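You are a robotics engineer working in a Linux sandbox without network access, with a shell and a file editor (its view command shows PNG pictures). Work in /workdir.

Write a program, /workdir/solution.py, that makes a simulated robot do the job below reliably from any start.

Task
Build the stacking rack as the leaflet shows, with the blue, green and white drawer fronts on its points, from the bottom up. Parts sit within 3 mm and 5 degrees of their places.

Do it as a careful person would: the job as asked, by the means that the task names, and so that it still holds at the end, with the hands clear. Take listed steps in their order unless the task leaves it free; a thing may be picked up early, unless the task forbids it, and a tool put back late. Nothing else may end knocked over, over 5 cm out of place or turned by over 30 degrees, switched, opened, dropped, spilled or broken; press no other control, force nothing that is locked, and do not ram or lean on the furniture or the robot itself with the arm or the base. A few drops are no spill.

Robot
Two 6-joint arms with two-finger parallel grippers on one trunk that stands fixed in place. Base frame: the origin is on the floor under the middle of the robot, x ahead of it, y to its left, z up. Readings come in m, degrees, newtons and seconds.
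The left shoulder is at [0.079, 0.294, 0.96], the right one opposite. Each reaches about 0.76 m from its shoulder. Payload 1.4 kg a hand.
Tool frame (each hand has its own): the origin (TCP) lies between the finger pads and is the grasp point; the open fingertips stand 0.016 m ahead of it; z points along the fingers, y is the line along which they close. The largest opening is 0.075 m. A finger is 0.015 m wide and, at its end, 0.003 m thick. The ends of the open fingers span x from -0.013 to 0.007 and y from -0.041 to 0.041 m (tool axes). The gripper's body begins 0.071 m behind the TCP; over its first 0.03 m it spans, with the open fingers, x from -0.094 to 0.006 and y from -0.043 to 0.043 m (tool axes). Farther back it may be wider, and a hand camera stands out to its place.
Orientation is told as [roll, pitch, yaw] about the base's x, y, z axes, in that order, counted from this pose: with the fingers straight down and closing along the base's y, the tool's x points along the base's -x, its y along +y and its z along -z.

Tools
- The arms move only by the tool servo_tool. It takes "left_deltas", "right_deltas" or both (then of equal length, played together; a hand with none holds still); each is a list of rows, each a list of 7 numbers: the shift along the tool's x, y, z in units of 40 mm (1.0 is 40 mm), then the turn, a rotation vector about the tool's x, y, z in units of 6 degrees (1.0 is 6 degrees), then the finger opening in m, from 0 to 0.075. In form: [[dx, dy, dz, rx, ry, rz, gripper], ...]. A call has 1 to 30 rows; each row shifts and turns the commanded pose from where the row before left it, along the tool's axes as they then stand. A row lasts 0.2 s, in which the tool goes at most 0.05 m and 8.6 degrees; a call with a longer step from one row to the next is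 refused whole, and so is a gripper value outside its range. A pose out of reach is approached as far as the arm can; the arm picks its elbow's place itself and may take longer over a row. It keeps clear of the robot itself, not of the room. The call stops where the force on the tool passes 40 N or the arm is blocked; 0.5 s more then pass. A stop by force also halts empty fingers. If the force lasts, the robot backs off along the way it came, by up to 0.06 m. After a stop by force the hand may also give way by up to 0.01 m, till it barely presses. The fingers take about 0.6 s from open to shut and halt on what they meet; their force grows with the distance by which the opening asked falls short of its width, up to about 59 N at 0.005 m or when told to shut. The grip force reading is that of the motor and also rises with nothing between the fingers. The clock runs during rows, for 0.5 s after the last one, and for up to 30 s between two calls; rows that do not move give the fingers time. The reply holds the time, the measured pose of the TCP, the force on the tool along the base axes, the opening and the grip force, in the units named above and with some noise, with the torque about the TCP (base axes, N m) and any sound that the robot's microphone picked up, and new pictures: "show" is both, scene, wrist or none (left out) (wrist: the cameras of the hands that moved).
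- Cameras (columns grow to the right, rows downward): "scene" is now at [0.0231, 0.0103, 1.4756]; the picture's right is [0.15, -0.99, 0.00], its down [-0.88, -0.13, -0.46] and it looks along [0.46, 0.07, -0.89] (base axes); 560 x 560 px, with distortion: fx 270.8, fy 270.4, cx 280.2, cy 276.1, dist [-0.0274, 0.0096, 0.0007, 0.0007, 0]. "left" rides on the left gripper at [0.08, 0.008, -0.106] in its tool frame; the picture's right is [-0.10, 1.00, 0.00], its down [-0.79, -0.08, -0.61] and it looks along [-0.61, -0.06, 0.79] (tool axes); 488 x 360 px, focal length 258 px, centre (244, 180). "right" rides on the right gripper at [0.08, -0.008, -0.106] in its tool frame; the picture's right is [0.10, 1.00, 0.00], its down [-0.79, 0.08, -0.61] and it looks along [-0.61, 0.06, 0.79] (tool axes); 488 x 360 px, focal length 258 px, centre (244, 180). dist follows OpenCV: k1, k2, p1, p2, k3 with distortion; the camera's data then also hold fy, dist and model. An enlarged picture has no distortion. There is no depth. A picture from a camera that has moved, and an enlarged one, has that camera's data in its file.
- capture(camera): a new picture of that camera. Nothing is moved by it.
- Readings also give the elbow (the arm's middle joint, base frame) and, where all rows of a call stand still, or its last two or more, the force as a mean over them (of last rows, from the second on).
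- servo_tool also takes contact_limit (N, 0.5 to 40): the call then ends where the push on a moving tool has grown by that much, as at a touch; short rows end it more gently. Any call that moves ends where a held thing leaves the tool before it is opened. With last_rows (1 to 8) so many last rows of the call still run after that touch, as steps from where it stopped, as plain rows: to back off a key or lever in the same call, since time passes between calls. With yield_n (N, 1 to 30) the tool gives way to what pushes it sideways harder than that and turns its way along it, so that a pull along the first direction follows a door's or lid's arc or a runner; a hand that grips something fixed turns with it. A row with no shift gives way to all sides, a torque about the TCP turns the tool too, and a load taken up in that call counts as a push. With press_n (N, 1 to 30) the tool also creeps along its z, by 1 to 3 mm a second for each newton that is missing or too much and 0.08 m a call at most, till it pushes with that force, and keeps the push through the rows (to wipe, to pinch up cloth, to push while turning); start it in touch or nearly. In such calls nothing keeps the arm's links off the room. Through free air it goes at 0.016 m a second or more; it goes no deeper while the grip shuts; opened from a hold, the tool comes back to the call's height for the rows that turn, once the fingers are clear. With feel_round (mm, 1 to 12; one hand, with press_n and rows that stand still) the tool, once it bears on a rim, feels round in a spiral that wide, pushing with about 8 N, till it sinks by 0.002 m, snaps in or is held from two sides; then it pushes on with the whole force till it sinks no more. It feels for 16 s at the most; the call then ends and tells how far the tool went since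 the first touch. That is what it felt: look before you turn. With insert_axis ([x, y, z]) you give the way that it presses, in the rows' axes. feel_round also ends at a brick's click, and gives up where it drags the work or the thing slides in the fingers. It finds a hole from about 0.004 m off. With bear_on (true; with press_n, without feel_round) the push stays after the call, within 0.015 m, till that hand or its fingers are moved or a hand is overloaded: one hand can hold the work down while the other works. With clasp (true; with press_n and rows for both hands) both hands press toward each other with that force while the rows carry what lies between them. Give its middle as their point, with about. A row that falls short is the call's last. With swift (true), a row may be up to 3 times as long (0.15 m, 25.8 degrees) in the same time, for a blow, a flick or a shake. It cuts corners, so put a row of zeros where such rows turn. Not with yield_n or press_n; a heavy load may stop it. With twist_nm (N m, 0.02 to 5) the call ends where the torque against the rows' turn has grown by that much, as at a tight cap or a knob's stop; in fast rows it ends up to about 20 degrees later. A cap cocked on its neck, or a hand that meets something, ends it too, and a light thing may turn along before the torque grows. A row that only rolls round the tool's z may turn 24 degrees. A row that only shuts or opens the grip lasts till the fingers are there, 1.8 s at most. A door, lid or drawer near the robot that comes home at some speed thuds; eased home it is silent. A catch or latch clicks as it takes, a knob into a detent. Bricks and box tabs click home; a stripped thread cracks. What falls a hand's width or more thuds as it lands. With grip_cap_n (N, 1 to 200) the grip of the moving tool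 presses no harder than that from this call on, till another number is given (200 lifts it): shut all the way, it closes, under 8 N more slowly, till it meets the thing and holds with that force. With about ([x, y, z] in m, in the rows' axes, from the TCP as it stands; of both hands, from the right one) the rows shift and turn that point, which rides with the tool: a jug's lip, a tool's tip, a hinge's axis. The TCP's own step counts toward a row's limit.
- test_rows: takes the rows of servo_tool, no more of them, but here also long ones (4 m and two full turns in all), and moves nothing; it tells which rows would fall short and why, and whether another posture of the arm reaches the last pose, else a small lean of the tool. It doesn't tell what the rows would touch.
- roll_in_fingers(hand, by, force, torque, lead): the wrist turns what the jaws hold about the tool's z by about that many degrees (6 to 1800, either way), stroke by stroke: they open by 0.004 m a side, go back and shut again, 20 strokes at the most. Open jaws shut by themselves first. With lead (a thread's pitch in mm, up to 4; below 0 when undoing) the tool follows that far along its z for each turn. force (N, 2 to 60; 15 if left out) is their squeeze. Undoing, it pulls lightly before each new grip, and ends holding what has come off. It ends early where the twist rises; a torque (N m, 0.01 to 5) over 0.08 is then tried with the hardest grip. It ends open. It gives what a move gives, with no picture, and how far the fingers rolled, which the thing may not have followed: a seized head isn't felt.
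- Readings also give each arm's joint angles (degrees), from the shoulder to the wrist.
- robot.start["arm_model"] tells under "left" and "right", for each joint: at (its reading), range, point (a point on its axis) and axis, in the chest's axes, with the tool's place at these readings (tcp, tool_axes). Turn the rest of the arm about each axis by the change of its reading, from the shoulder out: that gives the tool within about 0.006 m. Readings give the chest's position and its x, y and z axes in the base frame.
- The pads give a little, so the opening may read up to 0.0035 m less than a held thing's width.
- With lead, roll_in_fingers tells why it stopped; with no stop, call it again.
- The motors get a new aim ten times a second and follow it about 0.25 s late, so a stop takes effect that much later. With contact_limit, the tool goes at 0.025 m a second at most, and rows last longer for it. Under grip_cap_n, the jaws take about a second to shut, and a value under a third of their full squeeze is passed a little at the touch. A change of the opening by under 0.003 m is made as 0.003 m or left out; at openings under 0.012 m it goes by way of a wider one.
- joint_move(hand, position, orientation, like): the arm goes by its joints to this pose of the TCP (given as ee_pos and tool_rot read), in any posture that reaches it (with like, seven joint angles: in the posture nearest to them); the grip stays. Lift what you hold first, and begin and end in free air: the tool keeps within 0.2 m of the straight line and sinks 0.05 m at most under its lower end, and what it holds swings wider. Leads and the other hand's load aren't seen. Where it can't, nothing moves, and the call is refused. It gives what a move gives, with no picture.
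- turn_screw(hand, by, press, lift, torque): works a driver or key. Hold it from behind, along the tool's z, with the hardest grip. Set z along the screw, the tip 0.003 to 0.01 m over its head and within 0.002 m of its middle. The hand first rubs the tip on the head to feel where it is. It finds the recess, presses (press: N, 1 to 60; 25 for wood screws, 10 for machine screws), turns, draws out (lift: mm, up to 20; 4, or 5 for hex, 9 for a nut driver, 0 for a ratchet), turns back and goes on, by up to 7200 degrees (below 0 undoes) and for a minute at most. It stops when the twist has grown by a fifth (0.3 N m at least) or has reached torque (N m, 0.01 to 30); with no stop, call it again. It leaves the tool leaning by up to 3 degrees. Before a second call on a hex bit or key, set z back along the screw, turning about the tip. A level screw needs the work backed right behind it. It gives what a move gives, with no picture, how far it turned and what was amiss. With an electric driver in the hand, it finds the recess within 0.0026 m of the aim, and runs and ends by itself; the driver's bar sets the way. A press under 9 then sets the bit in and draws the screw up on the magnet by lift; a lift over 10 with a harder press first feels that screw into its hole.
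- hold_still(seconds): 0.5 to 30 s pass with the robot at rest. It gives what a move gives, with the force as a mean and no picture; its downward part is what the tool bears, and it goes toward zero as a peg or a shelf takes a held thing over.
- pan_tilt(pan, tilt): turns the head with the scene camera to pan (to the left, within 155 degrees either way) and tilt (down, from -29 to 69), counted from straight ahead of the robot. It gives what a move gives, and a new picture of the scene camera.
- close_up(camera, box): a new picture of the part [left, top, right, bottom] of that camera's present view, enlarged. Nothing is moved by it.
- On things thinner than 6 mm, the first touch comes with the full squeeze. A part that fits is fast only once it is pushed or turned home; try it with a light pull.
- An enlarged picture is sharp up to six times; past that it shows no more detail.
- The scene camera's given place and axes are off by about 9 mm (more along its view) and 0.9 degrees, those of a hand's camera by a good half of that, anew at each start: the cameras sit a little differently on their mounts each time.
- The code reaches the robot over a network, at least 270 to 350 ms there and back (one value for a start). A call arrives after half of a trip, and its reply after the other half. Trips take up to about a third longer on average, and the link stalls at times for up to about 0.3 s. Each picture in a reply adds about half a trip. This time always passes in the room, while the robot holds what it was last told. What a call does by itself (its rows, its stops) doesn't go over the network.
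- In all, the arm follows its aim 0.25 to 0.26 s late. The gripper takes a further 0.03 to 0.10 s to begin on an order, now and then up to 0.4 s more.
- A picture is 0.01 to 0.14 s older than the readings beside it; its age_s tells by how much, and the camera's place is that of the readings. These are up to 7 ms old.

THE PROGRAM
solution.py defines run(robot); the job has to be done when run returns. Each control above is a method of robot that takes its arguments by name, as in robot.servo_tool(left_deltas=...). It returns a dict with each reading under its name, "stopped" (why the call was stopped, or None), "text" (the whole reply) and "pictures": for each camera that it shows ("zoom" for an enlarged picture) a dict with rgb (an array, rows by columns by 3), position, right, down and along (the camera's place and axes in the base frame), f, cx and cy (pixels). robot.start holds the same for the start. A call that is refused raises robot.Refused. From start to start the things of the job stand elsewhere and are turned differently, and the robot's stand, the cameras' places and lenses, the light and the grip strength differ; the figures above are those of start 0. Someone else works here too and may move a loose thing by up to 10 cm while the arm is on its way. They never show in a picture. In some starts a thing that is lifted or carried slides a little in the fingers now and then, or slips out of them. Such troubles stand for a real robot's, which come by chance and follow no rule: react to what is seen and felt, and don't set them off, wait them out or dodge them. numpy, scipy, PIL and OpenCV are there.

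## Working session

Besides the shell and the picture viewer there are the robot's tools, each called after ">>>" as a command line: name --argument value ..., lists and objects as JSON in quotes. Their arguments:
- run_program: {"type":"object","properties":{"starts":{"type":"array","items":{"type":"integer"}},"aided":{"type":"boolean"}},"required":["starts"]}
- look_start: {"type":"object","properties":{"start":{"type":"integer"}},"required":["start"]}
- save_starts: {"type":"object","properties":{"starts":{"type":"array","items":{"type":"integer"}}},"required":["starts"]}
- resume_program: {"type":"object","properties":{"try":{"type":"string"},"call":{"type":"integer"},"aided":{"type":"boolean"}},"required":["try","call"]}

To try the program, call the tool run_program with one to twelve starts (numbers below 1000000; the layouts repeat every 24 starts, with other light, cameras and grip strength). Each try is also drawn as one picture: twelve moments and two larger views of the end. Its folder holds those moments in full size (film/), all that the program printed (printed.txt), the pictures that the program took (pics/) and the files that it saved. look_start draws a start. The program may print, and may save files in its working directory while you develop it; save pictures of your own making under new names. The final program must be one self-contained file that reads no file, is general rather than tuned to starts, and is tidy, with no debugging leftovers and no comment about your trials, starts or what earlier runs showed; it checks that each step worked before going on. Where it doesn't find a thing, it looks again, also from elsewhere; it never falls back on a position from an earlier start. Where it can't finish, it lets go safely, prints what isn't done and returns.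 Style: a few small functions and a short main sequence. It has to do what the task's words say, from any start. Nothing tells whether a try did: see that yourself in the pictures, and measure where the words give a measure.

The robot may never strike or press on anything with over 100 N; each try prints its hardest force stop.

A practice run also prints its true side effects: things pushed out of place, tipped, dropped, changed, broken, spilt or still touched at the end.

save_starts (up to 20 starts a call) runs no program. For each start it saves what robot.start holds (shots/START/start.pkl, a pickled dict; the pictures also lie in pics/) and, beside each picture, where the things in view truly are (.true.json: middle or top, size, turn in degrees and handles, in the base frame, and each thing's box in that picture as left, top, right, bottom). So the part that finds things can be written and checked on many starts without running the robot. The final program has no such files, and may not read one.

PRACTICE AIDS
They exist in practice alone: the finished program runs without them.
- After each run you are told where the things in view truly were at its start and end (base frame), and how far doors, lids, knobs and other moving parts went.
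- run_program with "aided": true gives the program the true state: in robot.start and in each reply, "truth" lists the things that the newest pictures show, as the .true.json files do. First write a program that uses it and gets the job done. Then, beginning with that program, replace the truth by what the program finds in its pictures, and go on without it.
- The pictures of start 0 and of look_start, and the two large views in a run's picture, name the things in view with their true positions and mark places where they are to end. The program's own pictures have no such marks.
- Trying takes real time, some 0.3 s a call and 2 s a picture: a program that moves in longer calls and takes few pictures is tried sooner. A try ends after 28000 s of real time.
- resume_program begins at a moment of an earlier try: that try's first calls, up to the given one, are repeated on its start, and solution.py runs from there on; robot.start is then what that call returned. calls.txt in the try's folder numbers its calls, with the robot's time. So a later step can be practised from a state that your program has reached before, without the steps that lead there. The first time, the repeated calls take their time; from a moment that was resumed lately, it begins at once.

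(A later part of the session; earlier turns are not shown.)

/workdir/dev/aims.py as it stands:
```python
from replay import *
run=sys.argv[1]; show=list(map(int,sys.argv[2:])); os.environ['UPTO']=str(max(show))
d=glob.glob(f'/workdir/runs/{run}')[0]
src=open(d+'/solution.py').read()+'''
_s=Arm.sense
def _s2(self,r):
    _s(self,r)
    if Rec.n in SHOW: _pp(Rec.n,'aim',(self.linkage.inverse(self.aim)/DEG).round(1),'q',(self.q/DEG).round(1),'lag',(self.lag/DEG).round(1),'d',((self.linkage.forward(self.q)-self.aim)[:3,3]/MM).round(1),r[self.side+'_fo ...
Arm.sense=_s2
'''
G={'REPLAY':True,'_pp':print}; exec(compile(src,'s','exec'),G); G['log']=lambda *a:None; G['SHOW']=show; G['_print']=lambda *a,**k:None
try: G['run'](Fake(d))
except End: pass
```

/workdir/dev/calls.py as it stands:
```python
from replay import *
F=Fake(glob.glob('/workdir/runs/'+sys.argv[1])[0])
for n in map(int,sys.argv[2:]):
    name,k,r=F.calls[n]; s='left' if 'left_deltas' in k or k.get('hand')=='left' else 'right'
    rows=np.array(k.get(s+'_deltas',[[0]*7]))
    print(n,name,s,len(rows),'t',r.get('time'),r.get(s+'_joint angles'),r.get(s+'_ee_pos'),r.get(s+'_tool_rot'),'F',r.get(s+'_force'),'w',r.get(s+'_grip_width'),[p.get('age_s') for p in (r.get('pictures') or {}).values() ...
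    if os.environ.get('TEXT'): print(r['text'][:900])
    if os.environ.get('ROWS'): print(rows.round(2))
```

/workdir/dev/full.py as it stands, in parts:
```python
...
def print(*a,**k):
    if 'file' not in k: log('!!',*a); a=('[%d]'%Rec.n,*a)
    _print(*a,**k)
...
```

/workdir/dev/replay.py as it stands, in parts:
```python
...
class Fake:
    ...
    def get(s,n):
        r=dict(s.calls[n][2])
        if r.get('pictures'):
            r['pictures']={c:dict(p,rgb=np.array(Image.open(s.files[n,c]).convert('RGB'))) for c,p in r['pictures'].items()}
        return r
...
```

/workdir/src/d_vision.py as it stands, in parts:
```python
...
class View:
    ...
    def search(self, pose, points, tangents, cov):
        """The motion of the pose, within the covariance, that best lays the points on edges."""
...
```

```bash
cd /workdir/dev; python3 aims.py 019_start120 485 486 487 488 489 490 491 492 493 494 495 2>&1 | cut -c1-220; TEXT=1 python3 calls.py 019_start120 486 487 | cut -c1-700; python3 - <<'E'
from replay import *
for d in sorted(glob.glob('/workdir/runs/01[49]_start*')):
    try: F=Fake(d)
    except Exception as e: continue
    out=[]
    for n,(name,k,r) in enumerate(F.calls):
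        t=r.get('text','')
        if 'reach' in t or 'short' in t: out.append(n)
    print(d[-12:],out[:20],len(out))
E
```

```text
485 aim [-35.8  44.2  84.5  30.6  -7.6 -20.1] q [-35.5  45.3  82.9  31.6  -7.2 -19.9] lag [-0.2 -0.   1.6 -1.1 -0.4 -0.2] d [ 2.6 -0.2 -1.9] [0.5, -0.3, -0.6]
486 aim [-16.   48.5  31.4  83.1 -15.9 -54.9] q [-15.9  52.1  22.5  78.7 -15.4 -54.4] lag [-0.2 -0.   1.6 -1.1 -0.4 -0.2] d [ 37.8 -12.   19. ] [-7.7, 2.7, -5.0]
487 aim [-16.   48.5  31.4  83.1 -15.9 -54.9] q [-15.9  52.4  21.7  78.8 -15.4 -54.4] lag [-0.2 -0.   1.6 -1.1 -0.4 -0.2] d [ 39.1 -12.3  20.5] [-6.4, 1.6, -4.6]
488 aim [-16.2  45.7  27.5  73.7 -15.9 -54.7] q [-16.   50.4  18.   78.5 -15.6 -54.5] lag [-0.2 -0.   1.6 -1.1 -0.4 -0.2] d [ 2.7 -0.5  2. ] [0.4, -0.2, -0.5]
489 aim [ 23.   31.7 103.9  22.4  -3.5  -5.7] q [-16.1  53.4  16.4  80.  -15.6 -54.6] lag [-0.2 -0.   1.6 -1.1 -0.4 -0.2] d [ 136.7 -311.   222.7] [-1.8, 0.3, -1.7]
490 aim [ 23.1  35.5 106.   16.7  -3.4  -5.9] q [-16.1  54.7  11.7  81.7 -15.5 -54.6] lag [-0.2 -0.   1.6 -1.1 -0.4 -0.2] d [ 138.8 -310.8  263.4] [1.4, 0.4, -2.1]
491 aim [ 23.1  35.5 106.   16.7  -3.4  -5.9] q [-16.   47.9  24.4  74.7 -15.4 -54.4] lag [-0.2 -0.   1.6 -1.1 -0.4 -0.2] d [ 138.4 -310.5  268.7] [3.7, -1.3, -0.1]
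492 aim [ 26.6  33.  107.9  14.9  -0.3  -3. ] q [-16.3  53.6  16.8  80.1 -15.5 -54.6] lag [ 3. -3.  3. -3.  3.  3.] d [ 142.8 -330.7  238.6] [1.2, 0.5, -1.1]
493 aim [ 26.6  33.  107.9  14.9  -0.3  -3. ] q [-16.3  54.2  16.   79.9 -15.6 -54.6] lag [ 3. -3.  3. -3.  3.  3.] d [ 145.1 -331.5  237.6] [2.5, -0.5, -3.0]
494 aim [ 26.6  33.  107.9  14.9  -0.5  -2.6] q [-16.4  54.6  15.2  80.7 -15.5 -54.6] lag [ 3. -3.  3. -3.  3.  3.] d [ 144.3 -332.7  237.6] [1.9, 0.3, -2.3]
495 aim [ 26.6  33.  107.9  14.9  -0.5  -2.6] q [-16.5  55.6  11.   80.7 -15.8 -55.1] lag [ 3. -3.  3. -3.  3.  3.] d [ 150.9 -335.6  251.1] [1.2, -0.4, -3.4]
486 servo_tool left 14 t 1286.4 [15.9, 52.0, 0.0, 22.8, 78.5, 105.3, 54.4] [0.5774, 0.1623, 1.0156] [-14.8, -27.0, 45.7] F [-7.7, 2.7, -5.0] w 0.0226 [0.054] 
time: 1286.4
left_ee_pos: [0.5774, 0.1623, 1.0156]
left_tool_rot: [-14.8, -27.0, 45.7]
left_force: [-7.7, 2.7, -5.0]
left_mean force: [-7.1, 2.79, -4.66]
left_wrist_torque: [-0.21, -0.84, -0.03]
left_grip_width: 0.0226
left_gripper_force: 59.4
left_joint angles: [15.9, 52.0, 0.0, 22.8, 78.5, 105.3, 54.4]
left_elbow: [0.279, 0.2369, 1.1229]
right_ee_pos: [0.0598, -0.5923, 1.0837]
right_tool_rot: [0.0, -20.3, -89.8]
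right_force: [-0.1, 0.7, -0.2]
right_mean force: [0.13, 0.18, 0.18]
right_wrist_torque: [-0.02, -0.01, 0.02]
right_grip_width: 0.0366
right_gripper_force: 0.0
right_joint angles: [-90.0, -0.2, 0.0, 80.4, 79.5, 89.9, -0.2]
right_elbow: [0.0601, -0.319, 1.224]
left joints allow a turn about the tool's z of: [0.0, -60.0]
chest position: [0.0001, 0.0001, 0.9599]
chest axes: [[1.0, 0.0, 0.0], [0.0, 1.0, 0.0], [0.0, 0.0, 1.0]]
head pan, tilt: [11.9, 57.0]
487 servo_tool left 3 t 1288.1 [15.9, 52.1, 0.0, 22.3, 78.5, 105.3, 54.4] [0.5787, 0.162, 1.0171] [-15.2, -27.2, 45.9] F [-6.4, 1.6, -4.6] w 0.0226 [] 
time: 1288.1
left_ee_pos: [0.5787, 0.162, 1.0171]
left_tool_rot: [-15.2, -27.2, 45.9]
left_force: [-6.4, 1.6, -4.6]
left_mean force: [-6.76, 2.38, -4.75]
left_wrist_torque: [-0.26, -0.82, -0.06]
left_grip_width: 0.0226
left_gripper_force: 59.2
left_joint angles: [15.9, 52.1, 0.0, 22.3, 78.5, 105.3, 54.4]
left_elbow: [0.28, 0.2368, 1.122]
right_ee_pos: [0.0598, -0.5923, 1.0837]
right_tool_rot: [0.0, -20.3, -89.8]
right_force: [-0.2, 0.1, 0.5]
right_mean force: [-0.03, -0.04, -0.01]
right_wrist_torque: [0.0, 0.03, 0.0]
right_grip_width: 0.0366
right_gripper_force: 0.1
right_joint angles: [-90.0, -0.2, 0.0, 80.4, 79.5, 89.9, -0.2]
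right_elbow: [0.0601, -0.319, 1.224]
left joints allow a turn about the tool's z of: [0.0, -60.0]
chest position: [0.0001, 0.0001, 0.9599]
chest axes: [[1.0, 0.0, 0.0], [0.0, 1.0, 0.0], [0.0, 0.0, 1.0]]
head pan, tilt: [11.9, 57.0]
/014_start72 [] 0
/014_start73 [] 0
/014_start74 [] 0
/014_start75 [] 0
/014_start76 [] 0
/014_start77 [] 0
/014_start78 [] 0
/014_start79 [] 0
/014_start80 [] 0
/014_start81 [] 0
/014_start82 [] 0
/014_start83 [] 0
019_start120 [489, 490, 492, 494, 496, 498, 500, 504, 506, 508, 510, 512, 514, 516, 520, 522, 524, 526, 528, 530] 34
019_start121 [] 0
019_start122 [] 0
019_start123 [] 0
019_start124 [] 0
019_start125 [] 0
019_start126 [] 0
019_start127 [] 0
019_start128 [] 0
019_start129 [] 0
019_start130 [] 0
019_start131 [] 0
```

```bash
cd /workdir/dev; python3 - <<'E'
from replay import *
F=Fake(glob.glob('/workdir/runs/019_start120')[0])
for n in (486,488,489,490,491,492):
    name,k,r=F.calls[n]
    print(n,r['time'],len(k['left_deltas']),r['left_joint angles'],[l for l in r['text'].split('\n') if ':' not in l[:24] or 'reach' in l or 'allow' in l or 'note' in l], [k for k in r if k not in F.calls[485][2]])
print(F.calls[0][2]['arm_model']['left'])
print(np.array(F.calls[486][1]['left_deltas']).round(2))
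E
grep -n "^\[48[4-9]\]\|^\[49[0-2]\]" /workdir/runs/019_start120/dev.log | cut -c1-200
```

```text
486 1286.4 14 [15.9, 52.0, 0.0, 22.8, 78.5, 105.3, 54.4] ["left joints allow a turn about the tool's z of: [0.0, -60.0]"] []
488 1290.9 10 [16.0, 51.1, 0.0, 16.6, 79.2, 105.5, 54.5] ["left joints allow a turn about the tool's z of: [0.0, -60.0]"] []
489 1292.7 23 [16.1, 53.5, 0.0, 16.2, 80.0, 105.5, 54.5] ["left hand out of reach, approached as far as the arm can: row 1 (row 1: the arm can't take that pose from this posture; short by 0.007 m and 1.0 degrees)", "left joints allow a turn about the tool's z of: [0.0, -60.0]"] ['left hand out of reach, approached as far as the arm can']
490 1294.0 30 [16.1, 54.4, 0.0, 14.4, 81.3, 105.5, 54.5] ["left hand out of reach, approached as far as the arm can: row 1 (row 1: the arm can't take that pose from this posture; short by 0.047 m and 2.0 degrees)", "left joints allow a turn about the tool's z of: [0.0, -60.0]"] ['left hand out of reach, approached as far as the arm can']
491 1295.2 2 [16.0, 48.0, 0.0, 24.3, 74.7, 105.5, 54.5] ["left joints allow a turn about the tool's z of: [0.0, -60.0]"] []
492 1296.7 30 [16.3, 54.9, 0.0, 14.2, 81.4, 105.6, 54.6] ["left hand out of reach, approached as far as the arm can: row 1 (row 1: the arm can't take that pose from this posture; short by 0.041 m and 2.0 degrees)", "left joints allow a turn about the tool's z of: [0.0, 0.0]"] ['left hand out of reach, approached as far as the arm can']
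{'at': [14.87, 11.8, 0.0, 95.68, 72.18, 89.6, 14.96], 'range': [[-148.0, 173.0], [-88.0, 118.0], [0.0, 0.0], [2.0, 175.0], [-88.0, 88.0], [2.0, 178.0], [-118.0, 118.0]], 'point': [[0.06, 0.3, -0.0409], [0.0793, 0.2948, 0.0], [0.0793, 0.2948, 0.0], [0.1315, 0.281, 0.2584], [0.3748, 0.2164, 0.2421], [0.4134, 0.2062, 0.1683], [0.3754, 0.216, 0.1328]], 'axis': [[0.0, 0.0, -1.0], [0.2566, 0.9665, 0.0], [0.0, 0.0, 0.0], [0.2566, 0.9665, 0.0], [0.2566, 0.9665, 0.0], [0.9665, -0.2566, 0.0061], [-0.0041, 0.0083, 1.0]], 'slides': [False, False, False, False, False, False, False], 'tcp': [0.3319, 0.2149, 0.0016], 'tool_axes': [[-1.0, -0.0015, -0.0041], [-0.0015, 1.0, -0.0083], [0.0041, -0.0083, -1.0]]}
[[-0.3  -0.01 -0.56 -0.05  0.1  -0.    0.  ]
 [-0.32 -0.   -0.77 -0.   -0.    0.    0.  ]
 [-0.25  0.03 -0.8  -0.    0.    0.    0.  ]
 [-0.36  0.39 -0.18 -0.3  -0.01 -0.98  0.  ]
 [-0.37  0.38 -0.17 -0.29 -0.02 -0.98  0.  ]
 [-0.38  0.38 -0.17 -0.29 -0.04 -0.98  0.  ]
 [-0.39  0.37 -0.17 -0.29 -0.05 -0.97  0.  ]
 [-0.4   0.36 -0.16 -0.29 -0.06 -0.97  0.  ]
 [-0.41  0.35 -0.16 -0.29 -0.08 -0.97  0.  ]
 [-0.42  0.34 -0.15 -0.28 -0.09 -0.97  0.  ]
 [-0.43  0.34 -0.14 -0.28 -0.11 -0.97  0.  ]
 [-0.44  0.33 -0.13 -0.27 -0.12 -0.97  0.  ]
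 [ 0.    0.    0.    0.    0.    0.    0.  ]
 [ 0.    0.    0.    0.    0.    0.    0.  ]]
549:[485]   see cam0.7mm/0.08 ba0:0.98 ra11:0.78 *ti5:0.93 inhand [ 1.8 -0.2 -0.6  0.  -0.7 -0.1]
550:[485] >> put ti5 [0.54 0.23 0.92] t=1283
551:[486]   see cam4.3mm/1.43 wh3:0.66 po12:0.55 po14:0.52 ra6:0.35 ba0:0.29 ra7:0.24 ra10:0.22 gr2:0.98 *ti5:0.93 inhand [-0.   0.1 -0.  -0.   0.   0.1]
552:[486] !! Trouble: the base is not where it was expected.
553:[488] >> put ti5 [0.46 0.49 0.74] t=1291
554:[489]   see cam0.9mm/0.33 po12:0.55 wh3:0.74 ra6:0.38 po14:0.45 ra7:0.55 ba0:0.29 ra10:0.36 gr2:0.86 *ti5:0.93 inhand [ 0.   0.  -0.1 -0.   0.   0.1]
555:[491]   see cam5.3mm/1.12 po12:0.48 wh3:0.61 ra6:0.23 po14:0.40 ra7:0.22 ba0:0.37 *ti5:0.93 inhand [ 0.  0. -0. -0. -0.  0.]
556:[491]   misfit 347.8 298.7
```

```bash
cd /workdir/dev; python3 - <<'E'
from replay import *
import re
rows=[]
for d in sorted(glob.glob('/workdir/runs/019_start*')):
    F=Fake(d)
    for n,(name,k,r) in enumerate(F.calls):
        m=re.search(r"(left|right) joints allow a turn about the tool's z of: \[(.*), (.*)\]",r.get('text',''))
        if m:
            s=m.group(1); rows.append([int(d[-3:]),n,*r[s+'_joint angles'],float(m.group(2)),float(m.group(3)),*r[s+'_force']])
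R=np.array(rows); np.set_printoptions(suppress=True,linewidth=200,precision=1)
print(len(R)); 
exp_p=118+R[:,8]; exp_m=118-R[:,8]
bad=(R[:,9]<np.minimum(exp_p,180)-25)|(-R[:,10]<np.minimum(exp_m,180)-25)
print(R[:10]); print(bad.sum()); B=R[bad]; B=B[~((B[:,0]==120)&(B[:,1]>488))]; print(B[::max(1,len(B)//50)])
E
```

```text
4987
[[ 120.     2.   -89.8    0.     0.    80.3   79.9   89.9    0.3  120.  -120.     2.1    4.5    1.4]
 [ 120.     3.   -89.8    0.1    0.    79.8   80.2   90.2    0.   120.  -120.    -0.7    1.3   -1.4]
 [ 120.    10.    25.8   15.3    0.    88.1   76.4   89.8   -0.1  120.  -120.     1.     0.     0.9]
 [ 120.    11.     6.7   21.1    0.    90.8   60.   104.9   46.3   70.  -170.    -0.3    0.9    0.3]
 [ 120.    12.    42.7   21.4    0.    90.6   60.2   74.5  -46.9  170.   -70.    -0.5   -0.6   -0.6]
 [ 120.    13.    25.5   33.4    0.    78.1   44.8   89.4    0.1  120.  -120.    -2.5   -0.8    0. ]
 [ 120.    14.    25.    -3.     0.   129.1   35.4   89.4    0.   120.  -120.     1.1    1.2    0.4]
 [ 120.    15.   -89.8   -0.1    0.    79.6   80.2   90.2    0.1  120.  -120.    -0.1    1.    -0.7]
 [ 120.    16.    16.1   15.3    0.    88.5   76.    89.9   -0.1  120.  -120.    -1.4    0.3   -0.4]
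 [ 120.    17.    36.8   20.1    0.    89.9   56.5   76.7  -44.1   70.  -170.    -1.1   -0.3    1. ]]
698
[[ 120.    11.     6.7   21.1    0.    90.8   60.   104.9   46.3   70.  -170.    -0.3    0.9    0.3]
 [ 120.    37.    57.3   75.2    0.    38.1   36.2   75.8  -21.2  140.   -90.     1.     2.2    1. ]
 [ 120.   213.    15.7   81.7    0.    29.3   33.    53.3  -41.8   70.   -10.     4.3   -0.3    1.3]
 [ 120.   488.    16.    51.1    0.    16.6   79.2  105.5   54.5    0.   -60.     0.4   -0.2   -0.5]
 [ 121.   170.    13.6   37.     0.    86.6   23.2   98.5   12.   100.  -130.     0.2    0.4    1. ]
 [ 122.   196.    16.6   71.5    0.    42.6   37.8   55.3  -43.7   70.   -30.    -4.4    1.1    0.1]
 [ 122.   315.   -13.2   83.3    0.    22.9   40.7   48.7  -46.    70.     0.    -1.9   -0.1    0.7]
 [ 123.   191.    19.1   77.4    0.    33.9   60.7   46.9  -77.5   40.   -10.    -0.8    0.     0.6]
 [ 124.   133.    -2.7   60.1    0.    44.6   74.7  108.1   87.8   20.   -20.    -0.6   -0.9    0. ]
 [ 124.   241.     2.2   50.5    0.    39.6   79.9  122.8   75.5   10.   -40.     0.     0.2    0.7]
 [ 124.   303.    16.2   72.4    0.    42.7   18.6   68.3  -24.8  140.   -90.     1.5   -1.    -2.2]
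 [ 125.   112.   -43.8   68.5    0.    44.9   48.2   63.3  -53.4   60.   -30.     0.3   -1.     0.8]
 [ 126.    12.    34.9   22.2    0.    88.4   59.9   75.   -46.7  170.   -70.    -1.1    0.    -0.7]
 [ 126.   173.     9.4   39.4    0.   100.3    7.4   81.   -13.7  130.  -100.    -1.1    0.8    2. ]
 [ 126.   300.    22.4   59.2    0.    39.5   49.7  119.9   43.1   30.   -70.     2.6   -1.4    1. ]
 [ 126.   326.    54.    30.3    0.   114.6  -10.3  121.1   28.4   90.  -150.     0.     0.2   -0.1]
 [ 127.    11.    12.1   22.7    0.    87.6   62.4  103.8   46.8   70.  -170.     0.3   -0.4    0.6]
 [ 128.    11.    -5.    22.3    0.    89.    60.8  106.1   45.9   70.  -170.    -1.2    1.3    0. ]
 [ 128.   275.    42.4   84.7    0.    24.1   27.7  108.2   23.7   10.   -90.     0.9   -0.1   -1.6]
 [ 128.   352.    16.6   58.6    0.    31.3   48.2  109.2   28.9   20.   -90.   -10.9    3.4   -3.7]
 [ 129.    11.     2.3   22.2    0.    88.1   61.8  105.2   45.5   70.  -170.    -0.5   -0.1   -0.5]
 [ 129.   138.    -0.1   47.7    0.    80.2   38.2   50.3  -66.9  190.   -50.    -1.9    0.4   -0.1]
 [ 129.   174.    10.2   39.1    0.    75.2   25.1  105.6   14.9  100.  -130.     3.1    0.6   -0.8]
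 [ 129.   186.    56.9   62.8    0.    47.6   25.9  112.1   22.4   90.  -140.    -0.5   -0.3    0.5]
 [ 129.   287.    25.1   59.4    0.    25.6   56.6  108.6   31.     0.   -80.    -7.     3.7   -2.8]
 [ 129.   376.    55.9   54.     0.    50.9   34.9   99.6   11.5  100.  -130.     0.3    0.9    0. ]
 [ 129.   404.    49.1   37.3    0.   116.2  -11.    58.4  -33.   150.   -80.    -0.3   -0.3    0.9]
 [ 129.   431.     5.8   30.6    0.   124.5   17.3   42.3  -77.8  210.   -40.    -0.5   -0.1   -0.1]
 [ 129.   457.    22.    61.7    0.    68.1    7.    69.8  -19.   140.  -100.    -1.5    0.     0.1]
 [ 129.   505.     6.8   47.4    0.    28.3   76.4   68.1  -53.6   60.     0.     6.3   -0.3    1.8]
 [ 130.   138.    23.8   64.3    0.    30.6   67.5  108.5   44.    10.   -70.    -2.4    1.    -1.6]
 [ 130.   156.    45.3   49.2    0.    60.3   48.2   94.4   23.3   90.  -140.    -0.7    0.    -0.6]
 [ 130.   185.    63.9   64.4    0.    45.3   37.5  108.9   38.1   80.  -160.    -0.3    0.9    0.2]
 [ 130.   253.    16.1   53.3    0.    81.1    4.4  121.9   39.8   70.  -160.    -0.3    0.1    0.4]
 [ 130.   288.    11.    32.5    0.    92.    28.3   74.6  -27.2  150.   -90.     4.5    0.5    0. ]
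 [ 130.   300.    46.7   41.6    0.    61.9   47.9   98.    25.    90.  -140.     0.     0.2   -0.3]
 [ 130.   312.    46.9   39.8    0.    65.1   45.5   98.3   25.3   90.  -150.    -0.2   -0.1   -0.8]
 [ 130.   324.    42.    33.9    0.   103.2   29.2   63.7  -68.2  190.   -40.    -0.1   -0.3   -1. ]
 [ 130.   390.    63.4   50.3    0.    57.3   29.5  104.2   22.3   90.  -140.    -0.2    1.     0.2]
 [ 130.   416.    22.5   60.3    0.    55.5   26.6   67.   -28.   150.   -90.     0.    -0.4   -0.1]
 [ 130.   428.    50.9   39.9    0.   110.2   12.3  132.3   75.1   40.  -200.    -0.9   -0.4    1.2]
 [ 130.   454.    42.1   29.7    0.   127.6   11.4  129.6   82.8   30.  -210.    -3.5   -0.6    3.5]
 [ 130.   466.    45.5   38.3    0.    71.7   24.4  102.7   19.5  100.  -140.     0.     0.6    1.3]
 [ 130.   478.    24.6   54.9    0.    69.6   16.8  109.6   31.2   80.  -150.     0.3    0.4    0.5]
 [ 130.   490.    25.2   65.8    0.    60.2   29.5  133.2   65.7   50.   -80.    -3.5   -1.4    2. ]
 [ 130.   542.     5.4   45.9    0.    35.9   86.    67.8  -59.    50.   -10.     0.2    0.4    1.7]
 [ 131.   140.    67.3   58.7    0.    57.7   43.2   89.8    0.7   60.  -120.     1.9   -6.8   -0.1]
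 [ 131.   178.    60.3   63.4    0.    48.5   25.7  100.7   14.4  100.  -130.     0.5    1.     1.6]
 [ 131.   215.    64.6   66.3    0.    27.3   38.5  115.3   25.5   90.   -10.     3.7    9.2   -0.3]
 [ 131.   268.    44.2   48.4    0.    53.8   42.6   97.9   14.1  100.  -130.     1.5    1.9    0. ]
 [ 131.   321.    55.3   33.3    0.   117.9   21.1  119.1 -100.6  230.   -10.     0.3   -0.3   -2.3]
 [ 131.   360.    -3.4   76.6    0.    38.6   41.9   45.   -62.3   10.   -50.    -1.7    0.5    1.2]]
```

```bash
cd /workdir/dev; SC=1.25 COLS=3 SHOW="485 486 489" python3 replay.py 019_start120 >/dev/null 2>&1; ls /workdir/runs/019_start120/ /workdir/runs/019_start120/film
```

```text
/workdir/runs/019_start120/:
calls.pkl
calls.txt
dev.log
film
film.png
pics
printed.txt
snap
solution.py

/workdir/runs/019_start120/film:
00_0s.png
01_46s.png
02_107s.png
03_162s.png
04_231s.png
05_337s.png
06_523s.png
07_720s.png
08_891s.png
09_1044s.png
10_1288s.png
11_1496s.png
```

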